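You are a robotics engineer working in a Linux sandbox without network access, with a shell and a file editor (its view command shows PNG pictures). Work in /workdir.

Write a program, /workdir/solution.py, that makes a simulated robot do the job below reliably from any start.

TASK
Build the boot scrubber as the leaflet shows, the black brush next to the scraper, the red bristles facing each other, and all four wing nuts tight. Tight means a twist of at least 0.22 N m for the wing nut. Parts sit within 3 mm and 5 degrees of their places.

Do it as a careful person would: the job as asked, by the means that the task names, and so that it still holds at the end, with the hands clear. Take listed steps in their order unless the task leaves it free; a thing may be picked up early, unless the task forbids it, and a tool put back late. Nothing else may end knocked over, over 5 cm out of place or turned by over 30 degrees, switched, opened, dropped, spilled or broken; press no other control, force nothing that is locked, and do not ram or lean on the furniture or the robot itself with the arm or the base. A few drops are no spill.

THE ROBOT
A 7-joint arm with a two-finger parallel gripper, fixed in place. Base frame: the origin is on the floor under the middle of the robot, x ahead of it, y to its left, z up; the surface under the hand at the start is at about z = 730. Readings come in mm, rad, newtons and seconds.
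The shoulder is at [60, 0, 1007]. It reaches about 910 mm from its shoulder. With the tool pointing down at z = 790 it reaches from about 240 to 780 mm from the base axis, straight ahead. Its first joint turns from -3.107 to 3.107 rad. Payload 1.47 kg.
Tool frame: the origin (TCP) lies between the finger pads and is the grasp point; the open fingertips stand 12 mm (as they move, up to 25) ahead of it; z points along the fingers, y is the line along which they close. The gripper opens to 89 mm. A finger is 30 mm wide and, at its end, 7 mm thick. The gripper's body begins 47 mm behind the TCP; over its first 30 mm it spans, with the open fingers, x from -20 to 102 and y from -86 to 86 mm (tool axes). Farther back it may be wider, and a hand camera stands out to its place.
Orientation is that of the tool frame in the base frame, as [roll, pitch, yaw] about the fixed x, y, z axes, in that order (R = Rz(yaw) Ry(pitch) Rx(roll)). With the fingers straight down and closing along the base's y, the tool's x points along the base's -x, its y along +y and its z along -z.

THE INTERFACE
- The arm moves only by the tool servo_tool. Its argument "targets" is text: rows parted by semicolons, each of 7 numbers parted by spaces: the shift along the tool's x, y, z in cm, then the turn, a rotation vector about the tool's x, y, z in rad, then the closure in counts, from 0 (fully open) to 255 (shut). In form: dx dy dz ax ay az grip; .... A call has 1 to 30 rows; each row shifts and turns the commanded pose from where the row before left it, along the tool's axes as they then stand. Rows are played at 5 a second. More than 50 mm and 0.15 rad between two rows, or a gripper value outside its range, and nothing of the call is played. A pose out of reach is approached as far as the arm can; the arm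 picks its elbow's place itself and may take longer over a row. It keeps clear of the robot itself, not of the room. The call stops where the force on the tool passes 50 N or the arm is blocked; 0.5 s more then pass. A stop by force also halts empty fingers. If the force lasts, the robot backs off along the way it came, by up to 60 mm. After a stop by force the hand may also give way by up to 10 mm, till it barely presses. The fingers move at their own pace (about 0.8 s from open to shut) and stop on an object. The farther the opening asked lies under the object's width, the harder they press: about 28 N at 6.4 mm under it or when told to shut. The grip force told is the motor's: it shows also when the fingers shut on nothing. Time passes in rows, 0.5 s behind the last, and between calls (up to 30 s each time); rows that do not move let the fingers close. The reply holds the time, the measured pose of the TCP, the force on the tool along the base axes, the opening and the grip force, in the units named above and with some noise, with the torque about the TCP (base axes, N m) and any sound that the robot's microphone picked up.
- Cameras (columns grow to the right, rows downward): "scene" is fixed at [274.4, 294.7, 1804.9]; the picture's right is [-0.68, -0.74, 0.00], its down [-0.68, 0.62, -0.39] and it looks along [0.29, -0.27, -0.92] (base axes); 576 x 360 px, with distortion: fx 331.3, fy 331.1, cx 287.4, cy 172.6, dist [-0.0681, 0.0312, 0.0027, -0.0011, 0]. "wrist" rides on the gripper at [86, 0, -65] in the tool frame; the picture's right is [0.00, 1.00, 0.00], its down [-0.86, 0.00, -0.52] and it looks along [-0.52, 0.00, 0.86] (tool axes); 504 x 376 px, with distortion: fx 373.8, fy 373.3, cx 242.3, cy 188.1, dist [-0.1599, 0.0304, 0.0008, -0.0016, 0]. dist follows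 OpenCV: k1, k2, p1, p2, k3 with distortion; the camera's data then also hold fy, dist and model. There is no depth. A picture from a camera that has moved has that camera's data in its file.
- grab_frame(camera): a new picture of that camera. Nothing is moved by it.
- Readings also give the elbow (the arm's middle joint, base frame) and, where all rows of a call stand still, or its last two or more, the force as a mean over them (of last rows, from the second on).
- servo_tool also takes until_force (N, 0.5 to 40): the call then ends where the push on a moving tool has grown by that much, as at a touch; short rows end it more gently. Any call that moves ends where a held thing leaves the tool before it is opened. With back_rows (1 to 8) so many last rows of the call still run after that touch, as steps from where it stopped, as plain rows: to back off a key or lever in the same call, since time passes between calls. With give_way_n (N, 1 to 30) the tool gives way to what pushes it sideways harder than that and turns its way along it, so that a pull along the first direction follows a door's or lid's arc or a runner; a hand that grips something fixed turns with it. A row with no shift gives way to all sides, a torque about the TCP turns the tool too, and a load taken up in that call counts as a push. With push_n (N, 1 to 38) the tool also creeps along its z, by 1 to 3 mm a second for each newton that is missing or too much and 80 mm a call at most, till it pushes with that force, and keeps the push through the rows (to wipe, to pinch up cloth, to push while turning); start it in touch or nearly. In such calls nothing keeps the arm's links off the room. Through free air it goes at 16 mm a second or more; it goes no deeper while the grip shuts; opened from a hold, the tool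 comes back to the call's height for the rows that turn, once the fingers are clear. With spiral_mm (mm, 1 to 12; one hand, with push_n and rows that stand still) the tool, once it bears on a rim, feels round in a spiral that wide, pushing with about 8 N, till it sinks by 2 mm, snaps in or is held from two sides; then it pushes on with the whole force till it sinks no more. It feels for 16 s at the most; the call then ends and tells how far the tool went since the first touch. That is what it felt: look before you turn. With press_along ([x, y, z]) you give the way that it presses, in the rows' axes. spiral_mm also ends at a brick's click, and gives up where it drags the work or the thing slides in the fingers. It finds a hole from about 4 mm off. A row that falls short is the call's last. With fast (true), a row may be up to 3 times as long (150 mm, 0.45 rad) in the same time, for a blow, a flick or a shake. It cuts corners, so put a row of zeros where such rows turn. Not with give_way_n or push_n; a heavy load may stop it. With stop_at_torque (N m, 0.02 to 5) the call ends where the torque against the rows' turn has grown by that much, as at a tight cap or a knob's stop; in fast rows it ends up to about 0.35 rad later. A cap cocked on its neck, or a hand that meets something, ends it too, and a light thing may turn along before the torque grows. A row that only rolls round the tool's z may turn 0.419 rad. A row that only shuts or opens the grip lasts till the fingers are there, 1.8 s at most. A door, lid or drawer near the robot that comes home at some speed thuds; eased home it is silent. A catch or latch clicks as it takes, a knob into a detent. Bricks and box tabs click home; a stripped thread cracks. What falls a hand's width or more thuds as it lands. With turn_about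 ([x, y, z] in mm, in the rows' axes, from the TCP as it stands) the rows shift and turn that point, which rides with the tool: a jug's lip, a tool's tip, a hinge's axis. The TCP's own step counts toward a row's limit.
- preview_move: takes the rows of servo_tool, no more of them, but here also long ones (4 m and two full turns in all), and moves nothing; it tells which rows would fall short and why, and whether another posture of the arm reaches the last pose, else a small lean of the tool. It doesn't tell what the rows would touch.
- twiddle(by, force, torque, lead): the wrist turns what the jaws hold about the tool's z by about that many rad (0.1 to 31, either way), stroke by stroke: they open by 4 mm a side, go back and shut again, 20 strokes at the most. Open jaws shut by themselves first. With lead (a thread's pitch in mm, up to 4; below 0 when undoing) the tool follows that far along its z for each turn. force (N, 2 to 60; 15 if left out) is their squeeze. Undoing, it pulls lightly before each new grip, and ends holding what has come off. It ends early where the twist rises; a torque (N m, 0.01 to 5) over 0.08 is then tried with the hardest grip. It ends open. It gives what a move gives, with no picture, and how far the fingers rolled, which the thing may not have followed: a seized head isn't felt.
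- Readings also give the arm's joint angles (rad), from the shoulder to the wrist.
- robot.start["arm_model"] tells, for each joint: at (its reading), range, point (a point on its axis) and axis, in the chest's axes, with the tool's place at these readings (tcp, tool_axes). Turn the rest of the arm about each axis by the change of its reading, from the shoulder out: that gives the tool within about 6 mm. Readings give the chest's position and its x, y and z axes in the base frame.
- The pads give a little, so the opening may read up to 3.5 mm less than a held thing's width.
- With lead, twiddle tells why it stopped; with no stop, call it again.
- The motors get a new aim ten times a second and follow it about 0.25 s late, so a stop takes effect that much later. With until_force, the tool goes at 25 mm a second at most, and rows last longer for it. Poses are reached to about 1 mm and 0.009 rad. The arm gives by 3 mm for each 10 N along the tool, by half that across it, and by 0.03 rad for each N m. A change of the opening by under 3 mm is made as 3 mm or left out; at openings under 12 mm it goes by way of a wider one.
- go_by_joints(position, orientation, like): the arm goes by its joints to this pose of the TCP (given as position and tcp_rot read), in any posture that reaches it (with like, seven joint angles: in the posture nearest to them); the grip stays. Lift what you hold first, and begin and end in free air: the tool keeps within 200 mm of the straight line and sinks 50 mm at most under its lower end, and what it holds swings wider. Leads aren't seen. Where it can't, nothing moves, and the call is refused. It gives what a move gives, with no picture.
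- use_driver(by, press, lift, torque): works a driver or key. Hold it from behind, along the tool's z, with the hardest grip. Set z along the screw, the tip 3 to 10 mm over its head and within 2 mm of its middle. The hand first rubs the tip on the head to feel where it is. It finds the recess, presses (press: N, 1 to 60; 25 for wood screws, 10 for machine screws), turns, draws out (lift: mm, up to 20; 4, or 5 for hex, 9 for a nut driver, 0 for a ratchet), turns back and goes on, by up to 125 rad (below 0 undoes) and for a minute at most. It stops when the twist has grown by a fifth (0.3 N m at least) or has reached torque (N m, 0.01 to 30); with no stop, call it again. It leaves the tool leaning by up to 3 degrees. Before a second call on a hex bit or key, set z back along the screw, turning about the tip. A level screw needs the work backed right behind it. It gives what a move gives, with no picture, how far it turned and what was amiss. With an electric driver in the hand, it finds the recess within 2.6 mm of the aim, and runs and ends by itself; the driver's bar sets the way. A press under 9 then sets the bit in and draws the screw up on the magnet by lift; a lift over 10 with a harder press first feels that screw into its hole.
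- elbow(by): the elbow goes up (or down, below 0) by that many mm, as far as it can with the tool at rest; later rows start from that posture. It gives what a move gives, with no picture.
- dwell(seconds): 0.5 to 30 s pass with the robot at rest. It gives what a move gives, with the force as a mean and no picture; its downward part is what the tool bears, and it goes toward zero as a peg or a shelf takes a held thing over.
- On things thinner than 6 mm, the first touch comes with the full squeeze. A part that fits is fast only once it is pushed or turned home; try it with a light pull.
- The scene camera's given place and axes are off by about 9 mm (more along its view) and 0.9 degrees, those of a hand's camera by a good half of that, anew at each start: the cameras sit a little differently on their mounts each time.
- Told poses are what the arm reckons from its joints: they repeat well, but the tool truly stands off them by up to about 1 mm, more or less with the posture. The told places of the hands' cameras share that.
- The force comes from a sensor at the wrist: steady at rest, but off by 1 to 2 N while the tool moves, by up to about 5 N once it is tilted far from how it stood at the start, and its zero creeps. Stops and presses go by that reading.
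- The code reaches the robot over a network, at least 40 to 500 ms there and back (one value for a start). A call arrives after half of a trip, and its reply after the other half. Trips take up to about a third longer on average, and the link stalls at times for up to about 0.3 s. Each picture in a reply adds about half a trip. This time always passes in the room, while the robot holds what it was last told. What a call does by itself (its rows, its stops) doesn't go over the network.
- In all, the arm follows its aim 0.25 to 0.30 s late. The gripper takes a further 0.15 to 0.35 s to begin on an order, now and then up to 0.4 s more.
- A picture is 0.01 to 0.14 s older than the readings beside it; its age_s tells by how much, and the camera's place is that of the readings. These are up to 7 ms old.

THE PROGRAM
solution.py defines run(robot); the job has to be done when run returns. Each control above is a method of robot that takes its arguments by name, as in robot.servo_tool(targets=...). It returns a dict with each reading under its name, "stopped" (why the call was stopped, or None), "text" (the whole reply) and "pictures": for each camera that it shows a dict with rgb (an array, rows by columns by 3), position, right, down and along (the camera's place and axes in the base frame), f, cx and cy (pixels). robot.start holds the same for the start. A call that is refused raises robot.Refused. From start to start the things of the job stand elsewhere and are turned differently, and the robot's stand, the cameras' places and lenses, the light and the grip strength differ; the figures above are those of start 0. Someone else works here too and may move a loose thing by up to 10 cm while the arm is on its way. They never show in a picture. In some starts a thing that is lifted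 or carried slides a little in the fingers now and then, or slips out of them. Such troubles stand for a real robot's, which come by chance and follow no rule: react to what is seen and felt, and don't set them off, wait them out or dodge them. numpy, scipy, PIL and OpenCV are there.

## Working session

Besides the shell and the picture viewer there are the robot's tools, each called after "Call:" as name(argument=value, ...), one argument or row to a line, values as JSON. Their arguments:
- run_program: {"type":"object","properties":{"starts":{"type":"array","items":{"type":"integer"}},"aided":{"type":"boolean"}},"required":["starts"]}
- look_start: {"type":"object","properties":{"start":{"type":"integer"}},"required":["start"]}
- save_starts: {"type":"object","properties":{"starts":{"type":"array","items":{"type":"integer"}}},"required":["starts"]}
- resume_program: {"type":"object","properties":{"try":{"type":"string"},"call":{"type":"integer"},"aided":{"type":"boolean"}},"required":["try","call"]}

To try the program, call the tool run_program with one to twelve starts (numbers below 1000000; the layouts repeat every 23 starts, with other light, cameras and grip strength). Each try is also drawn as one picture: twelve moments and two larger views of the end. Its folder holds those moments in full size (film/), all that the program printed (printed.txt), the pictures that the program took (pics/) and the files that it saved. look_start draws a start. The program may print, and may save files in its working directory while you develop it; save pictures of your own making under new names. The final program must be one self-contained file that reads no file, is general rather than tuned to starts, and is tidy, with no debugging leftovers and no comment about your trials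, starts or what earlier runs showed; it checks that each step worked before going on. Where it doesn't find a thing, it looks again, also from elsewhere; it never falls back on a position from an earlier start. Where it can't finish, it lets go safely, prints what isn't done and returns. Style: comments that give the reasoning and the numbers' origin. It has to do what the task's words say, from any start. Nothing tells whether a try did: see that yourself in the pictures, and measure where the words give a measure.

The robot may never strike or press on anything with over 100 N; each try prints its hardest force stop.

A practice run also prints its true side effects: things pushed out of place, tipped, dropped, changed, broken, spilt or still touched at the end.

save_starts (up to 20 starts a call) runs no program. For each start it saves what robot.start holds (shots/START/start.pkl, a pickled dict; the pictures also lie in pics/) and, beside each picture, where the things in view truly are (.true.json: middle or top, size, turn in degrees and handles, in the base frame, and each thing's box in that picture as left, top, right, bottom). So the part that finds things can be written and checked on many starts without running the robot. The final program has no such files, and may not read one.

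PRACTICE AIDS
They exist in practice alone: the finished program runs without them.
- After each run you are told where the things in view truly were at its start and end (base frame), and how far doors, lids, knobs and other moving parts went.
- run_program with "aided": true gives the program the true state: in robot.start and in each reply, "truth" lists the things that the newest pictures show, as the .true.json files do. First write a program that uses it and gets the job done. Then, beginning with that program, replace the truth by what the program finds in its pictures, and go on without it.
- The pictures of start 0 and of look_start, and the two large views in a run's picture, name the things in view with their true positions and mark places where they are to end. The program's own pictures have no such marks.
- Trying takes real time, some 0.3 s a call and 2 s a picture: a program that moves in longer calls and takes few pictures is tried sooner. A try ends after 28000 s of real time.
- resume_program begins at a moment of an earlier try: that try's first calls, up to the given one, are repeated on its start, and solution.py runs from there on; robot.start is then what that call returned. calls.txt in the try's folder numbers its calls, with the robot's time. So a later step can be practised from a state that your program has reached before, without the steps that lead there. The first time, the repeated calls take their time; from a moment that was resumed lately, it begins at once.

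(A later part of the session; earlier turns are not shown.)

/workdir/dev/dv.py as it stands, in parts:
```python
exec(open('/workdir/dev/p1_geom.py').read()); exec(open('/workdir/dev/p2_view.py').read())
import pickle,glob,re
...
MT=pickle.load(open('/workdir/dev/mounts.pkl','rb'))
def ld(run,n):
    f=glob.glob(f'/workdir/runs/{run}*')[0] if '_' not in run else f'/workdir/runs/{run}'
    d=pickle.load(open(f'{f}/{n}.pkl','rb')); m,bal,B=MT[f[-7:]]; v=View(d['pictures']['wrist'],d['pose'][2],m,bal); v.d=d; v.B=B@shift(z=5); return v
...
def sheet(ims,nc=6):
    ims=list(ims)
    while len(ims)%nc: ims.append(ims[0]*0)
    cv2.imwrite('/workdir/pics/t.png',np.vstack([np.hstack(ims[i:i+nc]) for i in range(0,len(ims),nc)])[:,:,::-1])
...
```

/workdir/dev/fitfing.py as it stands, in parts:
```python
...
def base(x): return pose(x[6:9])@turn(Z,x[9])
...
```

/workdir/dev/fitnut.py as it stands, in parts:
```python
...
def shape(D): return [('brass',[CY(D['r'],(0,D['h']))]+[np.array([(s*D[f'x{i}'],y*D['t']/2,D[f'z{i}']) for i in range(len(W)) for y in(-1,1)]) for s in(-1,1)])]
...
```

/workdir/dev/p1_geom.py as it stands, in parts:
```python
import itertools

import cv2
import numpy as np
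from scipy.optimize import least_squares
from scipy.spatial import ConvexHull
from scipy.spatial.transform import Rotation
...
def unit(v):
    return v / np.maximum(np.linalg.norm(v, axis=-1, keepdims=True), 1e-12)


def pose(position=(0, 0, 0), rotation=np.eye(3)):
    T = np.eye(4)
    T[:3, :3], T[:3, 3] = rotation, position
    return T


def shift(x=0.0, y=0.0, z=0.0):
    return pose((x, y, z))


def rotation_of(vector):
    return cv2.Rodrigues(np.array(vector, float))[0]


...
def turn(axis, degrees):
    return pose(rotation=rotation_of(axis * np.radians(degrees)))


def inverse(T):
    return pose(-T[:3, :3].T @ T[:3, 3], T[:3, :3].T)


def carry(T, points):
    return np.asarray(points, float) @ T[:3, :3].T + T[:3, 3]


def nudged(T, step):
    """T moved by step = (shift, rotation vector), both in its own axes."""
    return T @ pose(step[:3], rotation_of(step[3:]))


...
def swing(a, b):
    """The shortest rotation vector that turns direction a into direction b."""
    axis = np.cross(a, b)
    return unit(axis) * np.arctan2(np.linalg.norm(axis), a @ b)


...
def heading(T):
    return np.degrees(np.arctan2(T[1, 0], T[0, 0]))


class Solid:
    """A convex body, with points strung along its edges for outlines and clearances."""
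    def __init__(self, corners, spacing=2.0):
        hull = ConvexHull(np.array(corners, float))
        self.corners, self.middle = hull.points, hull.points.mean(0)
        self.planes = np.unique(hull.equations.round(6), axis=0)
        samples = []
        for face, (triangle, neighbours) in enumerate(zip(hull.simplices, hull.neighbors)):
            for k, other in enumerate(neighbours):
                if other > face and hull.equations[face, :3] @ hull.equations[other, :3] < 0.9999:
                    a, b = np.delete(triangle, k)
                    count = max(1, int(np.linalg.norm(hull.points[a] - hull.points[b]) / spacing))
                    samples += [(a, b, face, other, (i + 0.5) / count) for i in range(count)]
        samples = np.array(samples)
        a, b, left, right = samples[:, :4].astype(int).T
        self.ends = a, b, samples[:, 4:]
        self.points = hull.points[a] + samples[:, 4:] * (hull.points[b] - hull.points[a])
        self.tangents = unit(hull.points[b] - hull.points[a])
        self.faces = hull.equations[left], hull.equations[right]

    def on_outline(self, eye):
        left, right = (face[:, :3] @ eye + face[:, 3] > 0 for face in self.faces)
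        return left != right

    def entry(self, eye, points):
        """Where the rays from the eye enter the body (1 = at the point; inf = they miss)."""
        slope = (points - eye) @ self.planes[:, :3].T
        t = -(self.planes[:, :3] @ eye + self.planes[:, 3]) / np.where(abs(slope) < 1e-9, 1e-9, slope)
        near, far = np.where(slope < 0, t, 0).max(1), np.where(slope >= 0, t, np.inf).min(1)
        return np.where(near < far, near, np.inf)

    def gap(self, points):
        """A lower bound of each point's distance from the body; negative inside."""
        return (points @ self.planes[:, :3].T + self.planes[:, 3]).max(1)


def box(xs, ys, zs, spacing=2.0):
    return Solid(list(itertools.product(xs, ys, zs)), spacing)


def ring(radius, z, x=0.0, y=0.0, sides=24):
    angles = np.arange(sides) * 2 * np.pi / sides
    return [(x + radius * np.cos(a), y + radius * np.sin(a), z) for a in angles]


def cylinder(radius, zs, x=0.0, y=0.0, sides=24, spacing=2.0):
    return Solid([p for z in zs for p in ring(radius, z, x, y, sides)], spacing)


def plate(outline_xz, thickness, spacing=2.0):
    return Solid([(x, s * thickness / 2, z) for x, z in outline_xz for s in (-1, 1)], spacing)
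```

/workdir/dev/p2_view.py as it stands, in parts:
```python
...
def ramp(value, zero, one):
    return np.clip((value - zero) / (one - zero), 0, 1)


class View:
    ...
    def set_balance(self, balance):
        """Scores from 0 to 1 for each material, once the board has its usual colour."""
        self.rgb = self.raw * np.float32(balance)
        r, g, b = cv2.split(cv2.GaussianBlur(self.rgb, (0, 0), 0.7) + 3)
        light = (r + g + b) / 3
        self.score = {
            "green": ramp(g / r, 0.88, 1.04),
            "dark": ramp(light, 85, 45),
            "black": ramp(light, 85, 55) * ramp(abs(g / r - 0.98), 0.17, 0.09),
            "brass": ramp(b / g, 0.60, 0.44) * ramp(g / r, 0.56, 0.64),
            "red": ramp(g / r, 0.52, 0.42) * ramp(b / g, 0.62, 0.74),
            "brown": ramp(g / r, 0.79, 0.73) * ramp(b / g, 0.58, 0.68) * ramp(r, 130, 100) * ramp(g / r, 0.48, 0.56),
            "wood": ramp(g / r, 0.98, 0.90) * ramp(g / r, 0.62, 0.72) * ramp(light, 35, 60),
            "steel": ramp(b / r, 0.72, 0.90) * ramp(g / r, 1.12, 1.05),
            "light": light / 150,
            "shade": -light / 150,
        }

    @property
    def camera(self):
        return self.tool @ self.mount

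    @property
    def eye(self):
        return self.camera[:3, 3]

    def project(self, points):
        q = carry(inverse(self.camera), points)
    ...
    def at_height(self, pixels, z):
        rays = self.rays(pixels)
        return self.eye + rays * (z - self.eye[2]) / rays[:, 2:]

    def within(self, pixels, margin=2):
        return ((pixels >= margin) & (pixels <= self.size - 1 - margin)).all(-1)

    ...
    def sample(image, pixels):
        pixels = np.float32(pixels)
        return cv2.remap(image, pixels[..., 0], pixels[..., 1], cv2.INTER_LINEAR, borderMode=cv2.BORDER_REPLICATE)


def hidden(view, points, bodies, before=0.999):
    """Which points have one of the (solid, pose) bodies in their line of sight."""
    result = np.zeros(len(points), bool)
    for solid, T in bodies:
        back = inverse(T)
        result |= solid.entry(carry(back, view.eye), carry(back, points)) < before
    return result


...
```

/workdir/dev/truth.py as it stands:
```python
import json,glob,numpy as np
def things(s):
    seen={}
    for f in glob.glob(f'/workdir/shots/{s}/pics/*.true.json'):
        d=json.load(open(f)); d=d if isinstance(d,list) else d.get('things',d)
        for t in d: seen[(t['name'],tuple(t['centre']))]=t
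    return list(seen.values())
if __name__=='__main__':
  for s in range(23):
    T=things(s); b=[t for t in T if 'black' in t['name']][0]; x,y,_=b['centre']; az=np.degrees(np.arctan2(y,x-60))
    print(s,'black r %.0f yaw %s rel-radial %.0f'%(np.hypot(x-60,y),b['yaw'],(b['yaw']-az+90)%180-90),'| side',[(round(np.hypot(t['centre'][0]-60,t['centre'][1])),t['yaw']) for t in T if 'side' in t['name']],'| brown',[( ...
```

```bash
cd /workdir/dev && python3 - <<'E'
s=open('p2_view.py').read()
a=s.index('        light = (r + g + b) / 3'); b=s.index('    @property\n    def camera')
s=s[:a]+'''        light = (r + g + b) / 3
        steel = ramp(b / r, 0.72, 0.90) * ramp(g / r, 1.12, 1.05)
        self.score = {
            "green": ramp(g / r, 0.88, 1.04),
            "dark": ramp(light, 85, 45),
            "black": ramp(light, 105, 60) * ramp(g / r, 1.15, 1.07) * ramp(b / r, 0.60, 0.72),
            "brass": ramp(b / g, 0.60, 0.44) * ramp(g / r, 0.56, 0.64),
            "red": ramp(g / r, 0.52, 0.42) * ramp(b / g, 0.60, 0.72),
            "brown": ramp(g / r, 0.79, 0.73) * ramp(g / r, 0.48, 0.56) * ramp(b / g, 0.58, 0.68) * ramp(r, 150, 120),
            "wood": ramp(g / r, 0.98, 0.90) * ramp(g / r, 0.62, 0.72) * ramp(light, 35, 60),
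            "steel": steel,
            "not steel": 1 - steel,
            "shade": -np.log(light),
        }

'''+s[b:]
a=s.index('def hidden(')
s=s[:a]+'''def in_the_way(view, middle, radius, bodies):
    """Those (solid, pose) bodies that may hide some of the ball round `middle`."""
    sight, distance = unit(middle - view.eye), np.linalg.norm(middle - view.eye)
    near = []
    for solid, T in bodies:
        to_body = carry(T, solid.middle) - view.eye
        along = np.clip(to_body @ sight, 0, distance)
        if np.linalg.norm(to_body - along * sight) < solid.radius + radius * min(1, (along + solid.radius) / distance):
            near.append((solid, T))
    return near


def hidden(view, points, bodies, before=0.999):
    """Which points have one of the (solid, pose) bodies in their line of sight."""
    result = np.zeros(len(points), bool)
    for solid, T in bodies:
        back = inverse(T)
        result |= solid.entry(carry(back, view.eye), carry(back, points)) < before
    return result


def outline(view, feature, T, blockers=()):
    """The visible outline of a feature at pose T: points in its frame, outward normals in the picture."""
    eye, own = carry(inverse(T), view.eye), [(s, T) for s in feature.solids + feature.masks]
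    found = []
    for k, solid in enumerate(feature.solids):
        rim = solid.on_outline(eye)
        points, tangents = solid.points[rim], solid.tangents[rim]
        out = unit(np.cross(tangents, points - eye))
        out *= np.sign((out * (points - solid.middle)).sum(1))[:, None]
        pixels = view.project(carry(T, points))
        normals = unit(view.project(carry(T, points + 0.1 * tangents)) - pixels)[:, ::-1] * (1, -1)
        beside = carry(T, points + 2.5 * view.pixel_size(carry(T, points))[:, None] * out)
        normals *= np.sign((normals * (view.project(beside) - pixels)).sum(1))[:, None]
        keep = view.within(pixels, 4) & ~hidden(view, beside, own[:k] + own[k + 1:], np.inf)
        keep &= ~hidden(view, beside, blockers, 1.0) & ~hidden(view, carry(T, points - 0.5 * out), blockers)
        found.append((points[keep], normals[keep]))
    return [np.concatenate(column) for column in zip(*found)]


def find_edges(view, material, pixels, normals, reach):
    """Along each normal, the pixel where the material ends, and by how much its score drops."""
    steps = np.arange(-reach - 2, reach + 2.25, 0.5)
    profile = view.sample(view.score[material], pixels[:, None] + steps[:, None] * normals[:, None])
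    drop = (profile[:, :-8] + profile[:, 2:-6] - profile[:, 6:-2] - profile[:, 8:]) / 2
    steps = steps[4:-4]
    best = (drop * (1 - 0.5 * (steps / reach) ** 2)).argmax(1)
    offset = steps[best]
    # The scores saturate, so the edge is refined to where the two sides' colours mix by half.
    near = np.arange(-2.5, 2.75, 0.5)
    for _ in range(2):
        colours = view.sample(view.rgb, pixels[:, None] + (offset[:, None] + near)[..., None] * normals[:, None])
        inner, outer = colours[:, :2].mean(1, keepdims=True), colours[:, -2:].mean(1, keepdims=True)
        share = ((colours - outer) * (inner - outer)).sum(2) / (((inner - outer) ** 2).sum(2) + 1e-3)
        offset = offset + np.clip((np.clip(share, 0, 1).mean(1) - 0.5) * 5.5, -1, 1)
    edges = pixels + offset[:, None] * normals
    return edges, drop[np.arange(len(best)), best] * view.within(edges, 3)


class Edges:
    """The edges in a picture that lie within `reach` mm of a feature's outline."""

    def __init__(self, view, feature, T, blockers, reach):
        self.view = view
        self.points, self.normals = outline(view, feature, T, blockers)
        self.pixels, self.noise = np.zeros((0, 2)), 1.0
        if len(self.points):
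            size = np.median(view.pixel_size(carry(T, self.points)))
            reach = np.clip(max(reach, 2 * feature.roughness) / size, 2, 40)
            pixels, drop = find_edges(view, feature.material, view.project(carry(T, self.points)), self.normals, reach)
            clear = drop > 0.35
            self.points, self.normals, self.pixels = self.points[clear], self.normals[clear], pixels[clear]
            self.noise = reach / 4

    def misfit(self, T):
        return ((self.view.project(carry(T, self.points)) - self.pixels) * self.normals).sum(1) / self.noise


def robust_steps(misfit, x, spread, rounds=3):
    """Gauss-Newton with Cauchy weights, and a prior of the given spread round x = 0."""
    for _ in range(rounds):
        r = misfit(x)
        J = np.stack([(misfit(x + d) - r) * 1e3 for d in np.diag(spread * 1e-3)], 1)
        weight = 0.25 / (1 + r * r)    # neighbouring edge points err together, so each counts a quarter
        x = x - spread * np.linalg.solve(J.T @ (J * weight[:, None]) + np.eye(len(x)), J.T @ (weight * r) + x / spread)
    return x


def fit(features, T, views, blockers, spread, axes=np.eye(3), reaches=(8, 4, 2, 1, 0.6)):
    """Move pose T till the outlines lie on the pictures' edges; spread is (mm x 3, degrees x 3) along `axes`."""
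    frame = pose(carry(T, features[0].solids[0].middle), axes)
    inside, spread = inverse(frame) @ T, np.r_[spread[:3], np.radians(spread[3:])]
    step = np.zeros(6)
    for reach in reaches:
        edges = [Edges(view, feature, nudged(frame, step) @ inside, near, reach)
                 for view, near in zip(views, blockers) for feature in features]

        def misfit(x):
            moved = nudged(frame, x) @ inside
            return np.concatenate([e.misfit(moved) for e in edges])

        step = robust_steps(misfit, step, spread)
    return nudged(frame, step) @ inside


def contrast(features, T, views, blockers):
    """How well pose T explains the pictures (1 = the material ends all along the outline), and mm of outline seen."""
    drops = []
    for view, near in zip(views, blockers):
        for feature in features:
            points, normals = outline(view, feature, T, near)
            if feature.telling and len(points):
                points = carry(T, points)
                across = normals * (1.5 + (0.4 + 1.5 * feature.roughness) / view.pixel_size(points))[:, None]
                inner, outer = view.sample(view.score[feature.material], view.project(points) + np.stack([-across, across]))
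                drops += list(np.clip(inner - outer, 0, 1))
    return float(np.mean(drops)) if drops else 0.0, 2.0 * len(drops)


'''
s=s.replace('''    def within(self''','''    def pixel_size(self, points):
        return np.linalg.norm(points - self.eye, axis=-1) / self.focal[0]

    def within(self''')
open('p2_view.py','w').write(s)

s=open('p1_geom.py').read()
s=s.replace("        self.planes = np.unique","        self.radius = np.linalg.norm(self.corners - self.middle, axis=1).max()\n        self.planes = np.unique")
s=s.replace('''        self.ends = a, b, samples[:, 4:]
''','''        self.ends = a, b, samples[:, 4:]  #DEV
''')
s=s.replace('''                    count = max(1, int(np.linalg.norm(hull.points[a] - hull.points[b]) / spacing))''','''                    count = max(1, round(np.linalg.norm(hull.points[a] - hull.points[b]) / spacing))''')
s=s.replace("import itertools\n","import itertools\nfrom collections import namedtuple\n").replace("from scipy.optimize import least_squares\n","from scipy.optimize import least_squares  #DEV\n")
open('p1_geom.py','w').write(s)
E
cat > p3_parts.py <<'E'
# ----------------------------------------------------------------------------------------
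# The kit. Sizes were measured in close pictures of the hand camera.
# ----------------------------------------------------------------------------------------
# An outline to look for: the union of `solids`, save where `masks` lie before or behind it.
# Bristles are ragged by `roughness` mm. A `telling` outline shows on any background.
Feature = namedtuple("Feature", "material solids masks roughness telling", defaults=([], 0.0, True))

# The base's frame has its origin in the middle of the plate's top, x away from the scraper.
BOARD_TOP, TABLE_TOP, STUD_TOP, RIM_TOP, POST_TOP = -7.0, -18.0, 87.0, 8.0, 30.0
BOARD_X, BOARD_Y = (-178.0, 138.0), (-390.0, 390.0)
POCKETS_X, SLOT_X = (-50.0, 12.0, 74.0), -98.0
STUDS_X, STUDS_Y = (80.0, -56.0), (92.0, -92.0)
STUDS = [(x, y) for x in STUDS_X for y in STUDS_Y]
BRUSH_SEAT, STRIP_SEAT, NUT_SEAT = 36.0, 70.0, 73.0    # tube 36, side brush 34, strip 3
SUPPORT_TOP = BOARD_TOP + 9

PLATE = Solid([p for x in (-102.6, 102.6) for y in (-105.6, 105.6) for z in (-5, 0) for p in ring(12.5, z, x, y, 16)], 4)
PLATE_OUTLINE = Feature("green", [PLATE])
STANDING_FIXTURES = (
    [cylinder(4, (0, STUD_TOP), x, y, 6, 6) for x, y in STUDS]
    + [box((-105, -91), (58 * s, 76 * s), (0, POST_TOP), 6) for s in (-1, 1)]
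    # What holds the parts ready on the board: bars for the strips, blocks for the scraper, pegs for the tubes.
    + [box((x - 4, x + 4), (151 * s, 193 * s), (BOARD_TOP, SUPPORT_TOP), 6) for x in (-20, 69) for s in (-1, 1)]
    + [box((-111, -90), (y - 7, y + 7), (BOARD_TOP, BOARD_TOP + 13), 6) for y in (-345, -255)]
    + [cylinder(3, (BOARD_TOP, BOARD_TOP + 10), -140, y, 6, 6) for y in (186, 242, 298, 354)])
FLAT_FIXTURES = [
    box((-600, 600), (-900, 900), (-200, TABLE_TOP), 1000),
    box(BOARD_X, BOARD_Y, (-30, BOARD_TOP), 8),
    box((-115, 115), (-118, 118), (-30, 0), 8)]
# The leaflet leans back behind the board's left half.
LEAFLET = Solid([(x, y, z) for y in (90, 490) for x, z in ((140, TABLE_TOP), (400, TABLE_TOP), (400, 280), (330, 280))], 20)


def ground_under(x, y):
    """The height of the plate, board or table at a place in the base's frame."""
    if abs(x) < 115 and abs(y) < 118:
        return 0.0
    return BOARD_TOP if BOARD_X[0] < x < BOARD_X[1] and BOARD_Y[0] < y < BOARD_Y[1] else TABLE_TOP


def rounded_block(length, width, height, radius):
    ways = unit(np.array([w for w in itertools.product((-1, 0, 1), repeat=3) if any(w)], float))
    core = itertools.product((radius - length / 2, length / 2 - radius), (radius - width / 2, width / 2 - radius),
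                             (radius, height - radius))
    return Solid([corner + radius * way for corner in core for way in ways])


def tapered(lower, upper):
    return Solid([(sx * x, sy * y, z) for x, y, z in (lower, upper) for sx in (-1, 1) for sy in (-1, 1)])


def holes(material, z):
    return Feature(material, [cylinder(4.75, (z - 0.02, z), x, spacing=9) for x in (-68, 68)])


class Kind:
    """A sort of part. Its frame has the origin in the middle of its foot, x along it and z up as built in."""

    def __init__(self, name, count, solids, features, patch, rests, twins):
        self.name, self.count, self.solids, self.features = name, count, solids, features
        self.patch = patch    # length, width and height of the patch of colour that gives it away from above
        self.rests = rests    # how it may lie, seen from the foot of that patch
        self.twins = twins    # the turns that leave it looking the same
        self.corners = np.vstack([s.corners for s in solids])
        self.middle = (self.corners.min(0) + self.corners.max(0)) / 2
        self.radius = np.linalg.norm(self.corners - self.middle, axis=1).max()
        self.small = self.radius < 30
        if self.small:
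            grid = np.stack(np.meshgrid(*[np.arange(-21, 37, 1.2)] * 3), -1).reshape(-1, 3)
            self.filling = grid[np.min([s.gap(grid) for s in solids], 0) < 0] - self.middle


AS_IS, HALF_TURN = np.eye(4), turn(Z, 180)


def upside_down(axis, height):
    return shift(z=height) @ turn(axis, 180)


def sole_brush(name, count, black):
    block, tufts = rounded_block(120, 40, 15.5, 2), tapered((54.5, 14.5, 15.5), (56.5, 17, 35))
    strays = tapered((56, 17, 15.5), (61, 23, 39))
    features = ([Feature("black", [block], [strays]), Feature("black", [tufts], [block], 1.5)] if black else
                [Feature("brown", [tufts], [], 1.5), Feature("wood", [block], [strays], 0.0, False)])
    return Kind(name, count, [box((-60, 60), (-20, 20), (0, 38), 4)], features,
                (120, 42, 18) if black else (112, 34, 27), [AS_IS], [AS_IS, HALF_TURN])


def scraper():
    top = [(-70, 50), (-50, 50), (-40, 44), (40, 44), (50, 50), (70, 50)]
    edge = [plate([a, b, (b[0], b[1] - 0.05), (a[0], a[1] - 0.05)], 4) for a, b in zip(top, top[1:])]
    edge.sort(key=lambda s: abs(s.middle[0]))
    return Kind("scraper", 1, [box((-70, 70), (-2, 2), (0, 47), 4)], [Feature("steel", edge)],
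                (140, 5, 47), [AS_IS], [AS_IS, HALF_TURN])


def spacer_tube():
    body = cylinder(10, (0, 36))
    return Kind("spacer tube", 4, [body], [Feature("black", [body])], (22, 16, 14),
                [AS_IS] + [turn(Z, yaw) @ turn(X, 90) for yaw in range(0, 180, 12)], [AS_IS, upside_down(Y, 36)])


def side_brush():
    block, tufts = box((-92, 92), (-15, 15), (0, 34)), box((-82, 82), (15, 39.5), (4, 30))
    features = [Feature("red", [tufts], [block], 1.5), holes("shade", 34), Feature("wood", [block], [], 0.0, False)]
    return Kind("side brush", 2, [box((-92, 92), (-15, 15), (0, 34), 4), box((-82, 82), (15, 42), (3, 31), 4)], features,
                (162, 25, 24), [shift(y=-27), HALF_TURN @ shift(y=-27)], [AS_IS])


def clamp_strip():
    body = box((-90, 90), (-14, 14), (0, 3))
    return Kind("clamp strip", 2, [body], [Feature("steel", [body]), holes("not steel", 3)],
                (180, 28, 10), [shift(z=SUPPORT_TOP - BOARD_TOP), AS_IS], [AS_IS, HALF_TURN])


def wing_nut():
    wing = [(7, 1), (12.5, 4.3), (18.7, 11.7), (19.3, 17.5), (16, 20.7), (11.5, 19), (7, 10)]
    solids = [cylinder(8, (0, 9.6))] + [plate([(s * x, z) for x, z in wing], 2.8, 1.5) for s in (-1, 1)]
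    # It comes to rest in many ways, so all are tried, about 22 degrees apart.
    rests = [turn(Z, yaw) @ turn(X, lean) @ turn(Z, roll) for lean in np.arange(0, 181, 22.5)
             for yaw in np.linspace(0, 360, max(1, round(16 * np.sin(np.radians(lean)))), endpoint=False)
             for roll in np.arange(0, 180, 22.5)]
    return Kind("wing nut", 4, solids, [Feature("brass", solids)], (16, 10, 9), rests, [AS_IS, HALF_TURN])


BROWN, BLACK = sole_brush("brown sole brush", 2, False), sole_brush("black sole brush", 1, True)
SCRAPER, TUBE, SIDE, STRIP, NUT = scraper(), spacer_tube(), side_brush(), clamp_strip(), wing_nut()
KINDS = [SIDE, BROWN, BLACK, STRIP, SCRAPER, TUBE, NUT]


class Part:
    def __init__(self, kind, T):
        self.kind, self.T, self.built_in = kind, T, False

    @property
    def middle(self):
        return carry(self.T, self.kind.middle)

    @property
    def bodies(self):
        return [(solid, self.T) for solid in self.kind.solids]


# ----------------------------------------------------------------------------------------
# The gripper's shape, in the tool frame
# ----------------------------------------------------------------------------------------
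def fingertip(opening):
    """How far the fingertips stand ahead of the TCP: they swing on links 55 mm long."""
    return 23.6 - 55 + np.sqrt(55 ** 2 - (opening / 2 - 8.9) ** 2)


PADS = [box((-13.85, 13.85), (0, 2 * s), (-42, -0.6), 1.5) for s in (-1, 1)]
BLADES = [box((-15, 15), (2 * s, 8.05 * s), (-46, 0), 1.5) for s in (-1, 1)]
KNUCKLES = [box((-14, 14), (8 * s, 14 * s), (-46, -15), 3) for s in (-1, 1)]
LINKS = [Solid([(x, s * y, z) for x in (-20, 20) for y, z in ((0, -36), (24, -36), (0, -75), (42, -75))], 5) for s in (-1, 1)]
GRIPPER_BODY = [box((-20, 102), (-86, 86), (-77, -47), 10), box((-45, 105), (-55, 55), (-110, -77), 10)]


def finger_frames(tool, opening):
    return [tool @ shift(0, s * opening / 2, fingertip(opening)) for s in (-1, 1)]


def finger_bodies(tool, opening):
    frames = finger_frames(tool, opening)
    return [(pair[side], frames[side]) for pair in (PADS, BLADES, KNUCKLES, LINKS) for side in (0, 1)]


E
cat > p4_scene.py <<'E'
# ----------------------------------------------------------------------------------------
# Finding things
# ----------------------------------------------------------------------------------------
CELL = 2.0    # mm a cell, in the maps that are searched from above
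FLAT, LOOSE = np.array([10, 10, 0.3, 0.2, 0.2, 10]), np.array([10, 10, 6, 12, 12, 15])
CONVINCING = 0.5    # a true fit's contrast is 0.65 to 0.95, a false one's under 0.4


def colour_balance(view):
    """Channel gains that give the board, the largest warm surface in view, its usual colour."""
    colours = view.raw[::4, ::4].reshape(-1, 3) + 1
    colours = colours[colours.mean(1) > 0.6 * np.median(colours)]
    warmth = colours[:, 0] / colours[:, 1]
    warm = colours[warmth > np.mean(np.percentile(warmth, (10, 80)))]
    return np.array([150, 122, 89]) / np.median(warm, 0)


def uncovered(view, bodies, margin=3):
    """A mask of the pixels that none of the bodies covers."""
    mask = np.ones(view.raw.shape[:2], np.uint8)
    for solid, T in bodies:
        points = carry(T, np.vstack([solid.corners, solid.points[::4]]))
        points = points[(points - view.eye) @ view.camera[:3, 2] > 15]
        if len(points):
            cv2.fillConvexPoly(mask, cv2.convexHull(view.project(points).clip(-3000, 3000).astype(np.int32)), 0)
    return cv2.erode(mask, np.ones((2 * margin + 1,) * 2)).astype(np.float32)


def evidence(view, material, mask, points):
    """The material's score at points in space, and whether they can be seen at all."""
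    pixels = view.project(points)
    ahead = (points - view.eye) @ view.camera[:3, 2] > 20
    return view.sample(view.score[material], pixels), view.sample(mask, pixels) * view.within(pixels) * ahead


def patches(view, material, mask, size, frame, bounds, cell=CELL, least=0.3):
    """Poses (best first) of the rectangles of a material that show in the plane z = 0 of `frame`."""
    xs, ys = (np.arange(low, high, cell) for low, high in bounds)
    grid = np.stack(np.meshgrid(xs, ys, [0.0]), -1)[:, :, 0]
    score, seen = (np.float32(a) for a in evidence(view, material, mask, carry(frame, grid)))
    if (score * seen).sum() * cell ** 2 < 0.3 * size[0] * size[1]:
        return []
    half = int((np.hypot(*size) / 2 + 8) / cell) + 1
    u, v = np.meshgrid(*[np.arange(-half, half + 1) * cell] * 2)
    best, best_yaw = np.full(score.shape, -1.0), np.zeros(score.shape)
    for yaw in np.arange(0, 180, 30 if size[0] < 50 else 5 if size[1] > 10 else 3):
        c, s = np.cos(np.radians(yaw)), np.sin(np.radians(yaw))
        out = np.maximum(abs(u * c + v * s) - size[0] / 2, abs(v * c - u * s) - size[1] / 2)
        inside, around = np.float32(out <= 0), np.float32((out > 4) & (out < 8 + cell))
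        response = (cv2.filter2D((2 * score - 1) * seen, -1, inside / inside.sum(), borderType=cv2.BORDER_CONSTANT)
                    - cv2.filter2D(score * seen, -1, around / around.sum(), borderType=cv2.BORDER_CONSTANT))
        best_yaw[response > best] = yaw
        best = np.maximum(best, response)
    found = []
    while best.max() > least and len(found) < 8:
        peak = np.unravel_index(best.argmax(), best.shape)
        found.append(frame @ pose(grid[peak]) @ turn(Z, best_yaw[peak]))
        local = abs(carry(inverse(found[-1]) @ frame, grid))
        best[(local[..., 0] < 0.8 * size[0]) & (local[..., 1] < max(size[1], 14))] = -1
    return found


class Scene:
    """What is known of the base and the parts."""

    def __init__(self, base):
        self.base, self.parts = base, []

    def ground(self, point):
        return self.base[2, 3] + ground_under(*carry(inverse(self.base), point)[:2])

    def loose(self, kind):
        return [part for part in self.parts if part.kind is kind and not part.built_in]

    def missing(self, kind):
        return kind.count - sum(part.kind is kind for part in self.parts)

    def standing(self, but=None):
        return ([(solid, self.base) for solid in STANDING_FIXTURES]
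                + [body for part in self.parts if part is not but for body in part.bodies])

    def blockers(self, kind, T, views, but=None):
        """For each view, what may hide a part of this kind near pose T."""
        return [in_the_way(view, carry(T, kind.middle), kind.radius + 15,
                           self.standing(but) + finger_bodies(view.tool, view.opening)) for view in views]

    def mask(self, view, but=None):
        others = [body for part in self.parts if part is not but for body in part.bodies]
        return uncovered(view, others + finger_bodies(view.tool, view.opening))

    def silhouette_guesses(self, kind, spot, views, but):
        """The poses of a small part whose shadows best cover its colour near `spot`, in all views."""
        cell, side, slack = 1.5, 30, 9
        steps = (np.arange(side + 2 * slack) - slack - side // 2 + 0.5) * cell
        turned = np.array([rest[:3, :3] for rest in kind.rests])
        total, sights = 0, []
        for view in views:
            sight = unit(spot - view.eye)
            across = unit(np.cross(sight, X))
            axes = np.array([across, np.cross(sight, across)])
            plane = spot + steps[:, None, None] * axes[0] + steps[None, :, None] * axes[1]
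            score, seen = evidence(view, kind.features[0].material, self.mask(view, but), plane)
            windows = np.lib.stride_tricks.sliding_window_view(np.float32((2 * score - 1) * seen), (side, side))
            index = ((axes @ turned) @ kind.filling.T / cell + side // 2).astype(int).clip(0, side - 1)
            shadows = np.zeros((len(turned), side * side), np.float32)
            np.put_along_axis(shadows, index[:, 0] * side + index[:, 1], 1, 1)
            gain = shadows @ windows.reshape(-1, side * side).T
            total = total + gain.max(1)
            if seen.mean() > 0.4:
                sights.append((axes, (np.array(np.divmod(gain.argmax(1), 2 * slack + 1)).T - slack) * cell))
        guesses = []
        for k in np.argsort(-total)[:8 if kind is NUT else 3]:
            # It lies on each line of sight, and (with a fifth of the weight) touches the ground.
            height = self.ground(spot) - ((kind.corners - kind.middle) @ turned[k][2]).min() - spot[2]
            offset = np.linalg.lstsq(np.vstack([axes for axes, _ in sights] + [0.2 * Z]),
                                     np.concatenate([found[k] for _, found in sights] + [[0.2 * height]]), rcond=None)[0]
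            guesses.append(pose(spot + offset, turned[k]) @ pose(-kind.middle))
        return guesses

    def rested(self, kind, T):
        """T laid exactly level (or a tube exactly upright) on the ground, or None if it is far from that."""
        axis = T[:3, 2]
        if kind is NUT and axis[2] < 0.96:
            return None
        level = unit(axis * (1, 1, 0)) if kind is TUBE and abs(axis[2]) < 0.7 else Z * np.sign(axis[2])
        middle = carry(T, kind.middle)
        T = pose(middle, rotation_of(swing(axis, level)) @ T[:3, :3]) @ pose(-kind.middle)
        floors = [self.ground(middle)] + ([self.base[2, 3] + SUPPORT_TOP] if kind is STRIP else [])
        return shift(z=min(np.array(floors) - carry(T, kind.corners)[:, 2].min(), key=abs)) @ T

    def best_fit(self, kind, guesses, views, but=None):
        """The pose that explains the views best, and its contrast. Lying level counts as the likelier."""
        blockers = self.blockers(kind, guesses[0], views, but)

        def rated(T, spread, reaches):
            T = fit(kind.features, T, views, blockers, spread, reaches=reaches)
            value, length = contrast(kind.features, T, views, blockers)
            return value * min(1, length / (2 * kind.radius)), T

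        rough = [rated(T, LOOSE if kind is NUT else FLAT, (4, 2) if kind.small else (10, 5, 2)) for T in guesses]
        rough.sort(key=lambda r: -r[0])
        value, T = max((rated(T, LOOSE, (2, 1, 0.6) if kind.small else (10, 6, 4, 2, 1)) for _, T in rough[:3 if kind is NUT else 1]),
                       key=lambda r: r[0])
        level = self.rested(kind, T)
        if level is not None:
            level_value, level = rated(level, FLAT, (4, 2, 1, 0.6))
            if level_value > value - 0.04:
                return level, level_value
        return T, value

    def confirm(self, part, views):
        """Measure a known part anew; False if it is no longer there."""
        kind = part.kind
        guesses = self.silhouette_guesses(kind, part.middle, views, part) if kind.small else []
        T, value = self.best_fit(kind, guesses + [part.T], views, part)
        if value > CONVINCING:
            part.T = T
        return value > CONVINCING

    def forget_what_has_gone(self, view):
        for part in [part for part in self.parts if not part.built_in]:
            kind = part.kind
            if view.within(view.project(carry(part.T, kind.corners)), 5).mean() > 0.7:
                value, length = contrast(kind.features, part.T, [view], self.blockers(kind, part.T, [view], part))
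                if length > 3 * kind.radius and value < 0.3 and not self.confirm(part, [view]):
                    self.parts.remove(part)

    def search(self, view, kinds=KINDS):
        """Add the parts that the view shows and that are not known yet."""
        for kind in kinds:
            if not self.missing(kind):
                continue
            length, width, height = kind.patch
            frame = self.base @ shift(z=BOARD_TOP + height - (5 if kind.small else 0))
            seen = carry(inverse(frame), view.at_height(view.size * np.array([(0, 0), (1, 0), (0, 1), (1, 1)]), frame[2, 3]))
            bounds = np.clip([seen.min(0)[:2], seen.max(0)[:2]], (-380, -620), (260, 620)).T
            if np.diff(bounds).min() < 20:
                continue
            for seed in patches(view, kind.features[0].material, self.mask(view), (length, width), frame, bounds):
                seed[:3, 3] = view.at_height(view.project(seed[:3, 3]), self.ground(seed[:3, 3]) + height)[0]
                if not self.missing(kind) or self.occupied(seed[:3, 3]):
                    continue
                guesses = (self.silhouette_guesses(kind, seed[:3, 3], [view], None) if kind.small else
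                           [seed @ shift(z=-height) @ rest for rest in kind.rests])
                T, value = self.best_fit(kind, guesses, [view])
                if value > CONVINCING and not self.occupied(carry(T, kind.middle)):
                    self.parts.append(Part(kind, T))
                    self.parts[-1].value = value  #DEV

    def occupied(self, point):
        return any(solid.gap(carry(inverse(T), [point]))[0] < 2
                   for solid, T in [b for part in self.parts for b in part.bodies] + [(LEAFLET, self.base)])


E
sed -i "s#^exec(open('/workdir/dev/p1_geom.py').read()); exec(open('/workdir/dev/p2_view.py').read())#import glob\nfor _f in sorted(glob.glob('/workdir/dev/p[1-9]_*.py')): exec(compile(open(_f).read(),_f,'exec'))#" dv.py
cat >> dv.py <<'E'
def draw(v,parts,sc=1,gam=.75,blk=True):
    im=cv2.resize((255*(v.rgb.clip(0,255)/255)**gam).astype(np.uint8),None,fx=sc,fy=sc,interpolation=cv2.INTER_CUBIC)
    for p in parts:
        for f in p.kind.features:
            P,_=outline(v,f,p.T,finger_bodies(v.tool,v.opening) if blk else ())
            if len(P):
                for u in (v.project(carry(p.T,P))+.5)*sc-.5: cv2.circle(im,tuple(map(int,u*16)),10,(255,0,255) if f.telling else (0,255,255),-1,cv2.LINE_AA,4)
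    return im
def desc(p):
    t=np.degrees(np.arccos(np.clip(p.T[2,2],-1,1)))
    return f"{p.kind.name} {p.middle.round(1)} yaw {heading(p.T):.0f} tilt {t:.0f} xz {np.degrees(np.arcsin(p.T[2,0])):.0f} v {getattr(p,'value',0):.2f}"
E
cat > tsurvey.py <<'E'
from dv import *
import truth,time,sys
ims=[]
for s in map(int,sys.argv[1:]):
    V=[ld(f'008_start{s}',n) for n in 'o0 o1 o2 o3 o4 o5 o6'.split()]
    print('bal',colour_balance(V[0])/MT[f'008_start{s}'[-7:]][1])
    S=Scene(V[0].B); t=time.time()
    for v in V: S.forget_what_has_gone(v); S.search(v)
    print(s,'time',time.time()-t,'missing',[(k.name,S.missing(k)) for k in KINDS if S.missing(k)])
    T=truth.things(s)
    for p in S.parts:
        q=min([t for t in T if t['name']==p.kind.name or t['name']=='mud '+p.kind.name],key=lambda t:np.linalg.norm(t['centre']-p.middle))
        print('  ',desc(p),'| err',(p.middle-q['centre']).round(1),q['yaw'],q['tilt'])
    ims+=[draw(V[i],S.parts) for i in (1,2,3,6)]
sheet(ims,4)
E
python3 tsurvey.py 1 3 8
```

```text
bal [1.   1.01 1.  ]
1 time 4.285569667816162 missing []
   side brush [722.3 207.1 758.7] yaw 180 tilt 0 xz 0 v 0.92 | err [-3.7  1.1  0.7] -90.0 0
   clamp strip [697.1 114.4 752. ] yaw -0 tilt 0 xz -0 v 0.87 | err [-0.9  1.4  1. ] -90.0 0
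   clamp strip [ 697.1 -231.8  750.3] yaw 1 tilt 5 xz 2 v 0.92 | err [-0.9 -0.8 -0.7] -90.0 0
   wing nut [ 475.2 -111.   737.1] yaw -43 tilt 87 xz 17 v 0.82 | err [-1.8  0.  -0.9] -40.0 90
   brown sole brush [ 699.3 -359.9  757.9] yaw 82 tilt 23 xz -23 v 0.57 | err [-6.7 -0.9 -2.1] -90.0 0
   brown sole brush [ 633.1 -360.6  751.5] yaw 91 tilt 20 xz -19 v 0.65 | err [-0.9 -1.6 -8.5] -90.0 0
   black sole brush [ 777.5 -357.8  760.6] yaw 90 tilt 0 xz -0 v 0.79 | err [-0.5  1.2  0.6] -90.0 0
   scraper [ 572.3 -358.8  765.2] yaw 90 tilt 0 xz 0 v 0.94 | err [-0.7  0.2 -0.8] -90.0 0
   wing nut [ 498.5 -423.1  746. ] yaw -41 tilt 89 xz -3 v 0.96 | err [-1.5 -2.1 -3. ] -41.0 90
   wing nut [ 442.9 -267.4  735.7] yaw 40 tilt 88 xz 4 v 0.63 | err [-2.1  1.6 -2.3] -138.0 90
   wing nut [ 447.  -339.6  733.6] yaw 82 tilt 80 xz -0 v 0.72 | err [-7.   1.4 -4.4] 82.0 90
   side brush [696.5 288.1 758.9] yaw -179 tilt 0 xz -0 v 0.98 | err [-1.5  0.1  0.9] -90.0 0
   spacer tube [590.  360.5 740.7] yaw -6 tilt 90 xz -1 v 0.83 | err [-2.   1.5  1.7] -7.0 90
   spacer tube [463.9 174.1 748.7] yaw 1 tilt 0 xz -0 v 0.88 | err [-1.1  1.1  0.7] -105.0 0
   spacer tube [575.1 224.4 759.8] yaw 3 tilt 0 xz 0 v 0.78 | err [-0.9  1.4  0.8] -116.0 0
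   spacer tube [456.8 307.8 738.5] yaw 99 tilt 89 xz -2 v 0.80 | err [-2.2  1.8 -0.5] -80.0 90
bal [1.01 1.02 1.  ]
3 time 4.469705104827881 missing []
   side brush [696.9 144.3 757.9] yaw 180 tilt 0 xz 0 v 0.97 | err [-1.1 -1.7 -0.1] -90.0 0
   side brush [695.2 230.7 767.7] yaw 179 tilt 12 xz -2 v 0.94 | err [-2.8 -7.3  9.7] -90.0 0
   clamp strip [697.   62.2 751.2] yaw -0 tilt 0 xz -0 v 0.82 | err [-1.  -0.8  0.2] -90.0 0
   brown sole brush [ 703.6 -411.2  753.2] yaw 83 tilt 23 xz -21 v 0.61 | err [-2.4 -2.2 -6.8] -90.0 0
   brown sole brush [ 628.5 -411.7  748.7] yaw 89 tilt 20 xz -19 v 0.64 | err [ -5.5  -2.7 -11.3] -90.0 0
   black sole brush [ 777.1 -409.4  759.7] yaw 90 tilt 0 xz -0 v 0.73 | err [-0.9 -0.4 -0.3] -90.0 0
   clamp strip [ 696.8 -282.1  751.1] yaw -0 tilt 0 xz -0 v 0.88 | err [-1.2 -1.1  0.1] -90.0 0
   wing nut [ 517.1 -469.1  751.3] yaw 91 tilt 0 xz 0 v 0.88 | err [-0.9 -1.1  0.3] -90.0 0
   scraper [ 571.9 -410.4  764.4] yaw 90 tilt 0 xz 0 v 0.95 | err [-1.1 -1.4 -1.6] -90.0 0
   spacer tube [ 386.5 -512.4  739.9] yaw 123 tilt 90 xz -0 v 1.00 | err [ -48.5 -467.4   -8.1] -12.0 0
   spacer tube [ 389.6 -229.5  739.9] yaw 56 tilt 90 xz -0 v 0.99 | err [ -45.4 -184.5   -8.1] -12.0 0
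   wing nut [ 536.9 -386.5  745.7] yaw 65 tilt 97 xz -3 v 0.96 | err [-1.1 -1.5 -3.3] 65.0 90
   wing nut [ 419.1 -425.2  729.5] yaw -28 tilt 90 xz -2 v 0.83 | err [-5.9 -3.2 -8.5] -27.0 90
   wing nut [ 448.7 -369.9  731.7] yaw 86 tilt 150 xz 30 v 0.72 | err [-7.3  0.1 -6.3] 111.0 90
   spacer tube [442.5 122.7 747.9] yaw 6 tilt 0 xz -0 v 0.71 | err [-1.5 -1.3 -0.1] 2.0 0
   spacer tube [496.1 270.2 753.7] yaw -9 tilt 1 xz 0 v 0.78 | err [-2.9  2.2 -5.3] 24.0 0
bal [1.   0.99 0.99]
8 time 7.49625563621521 missing []
   brown sole brush [ 633.2 -166.7  747.4] yaw 90 tilt 12 xz 11 v 0.87 | err [ -0.8  -7.7 -12.6] -90.0 0
   brown sole brush [ 707.  -159.   756.9] yaw 92 tilt 12 xz 12 v 0.76 | err [ 1.  -0.  -3.1] -90.0 0
   clamp strip [698.1 -30.4 752.1] yaw 0 tilt 0 xz 0 v 0.94 | err [0.1 0.6 1.1] -90.0 0
   spacer tube [ 816.2 -226.6  740.8] yaw -2 tilt 90 xz 0 v 0.82 | err [ 350.2 -458.6    1.8] 92.0 90
   wing nut [467.9   7.  730.3] yaw 121 tilt 88 xz -0 v 0.94 | err [-5.1  4.  -7.7] 120.0 90
   wing nut [548.4 -45.6 748.7] yaw -57 tilt 151 xz 26 v 0.51 | err [ 4.4  3.4 -0.3] -20.0 90
   wing nut [470.5   4.5 736.4] yaw 120 tilt 96 xz -1 v 0.55 | err [-2.5  1.5 -1.6] 120.0 90
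   wing nut [ 478.3 -212.4  746.2] yaw 164 tilt 83 xz 47 v 0.87 | err [ 3.3 -0.4  8.2] -14.0 90
   scraper [ 573.4 -158.8  765.2] yaw 90 tilt 0 xz 0 v 0.96 | err [ 0.4  0.2 -0.8] -90.0 0
   black sole brush [ 830.  -181.4  749.8] yaw 88 tilt 0 xz -0 v 0.70 | err [-1.   2.6 -5.2] -93.0 24
   side brush [697.3 487.4 758.9] yaw 180 tilt 0 xz -0 v 0.99 | err [-0.7  0.4  0.9] -90.0 0
   side brush [659.1 398.9 758.9] yaw 169 tilt 0 xz -0 v 0.95 | err [0.1 0.9 0.9] -101.0 0
   clamp strip [698.  314.  752.1] yaw 0 tilt 0 xz -0 v 0.87 | err [-0.   1.   1.1] -90.0 0
   spacer tube [488.6 296.  748.8] yaw -2 tilt 0 xz 0 v 0.53 | err [ -5.4  -4.  -10.2] 146.0 0
   spacer tube [573.7 472.1 759.8] yaw 2 tilt 0 xz 0 v 0.58 | err [-0.3  1.1  0.8] 12.0 0
   spacer tube [467.7 500.6 740.7] yaw 100 tilt 90 xz -6 v 0.80 | err [-0.3  0.6  1.7] 100.0 90
```

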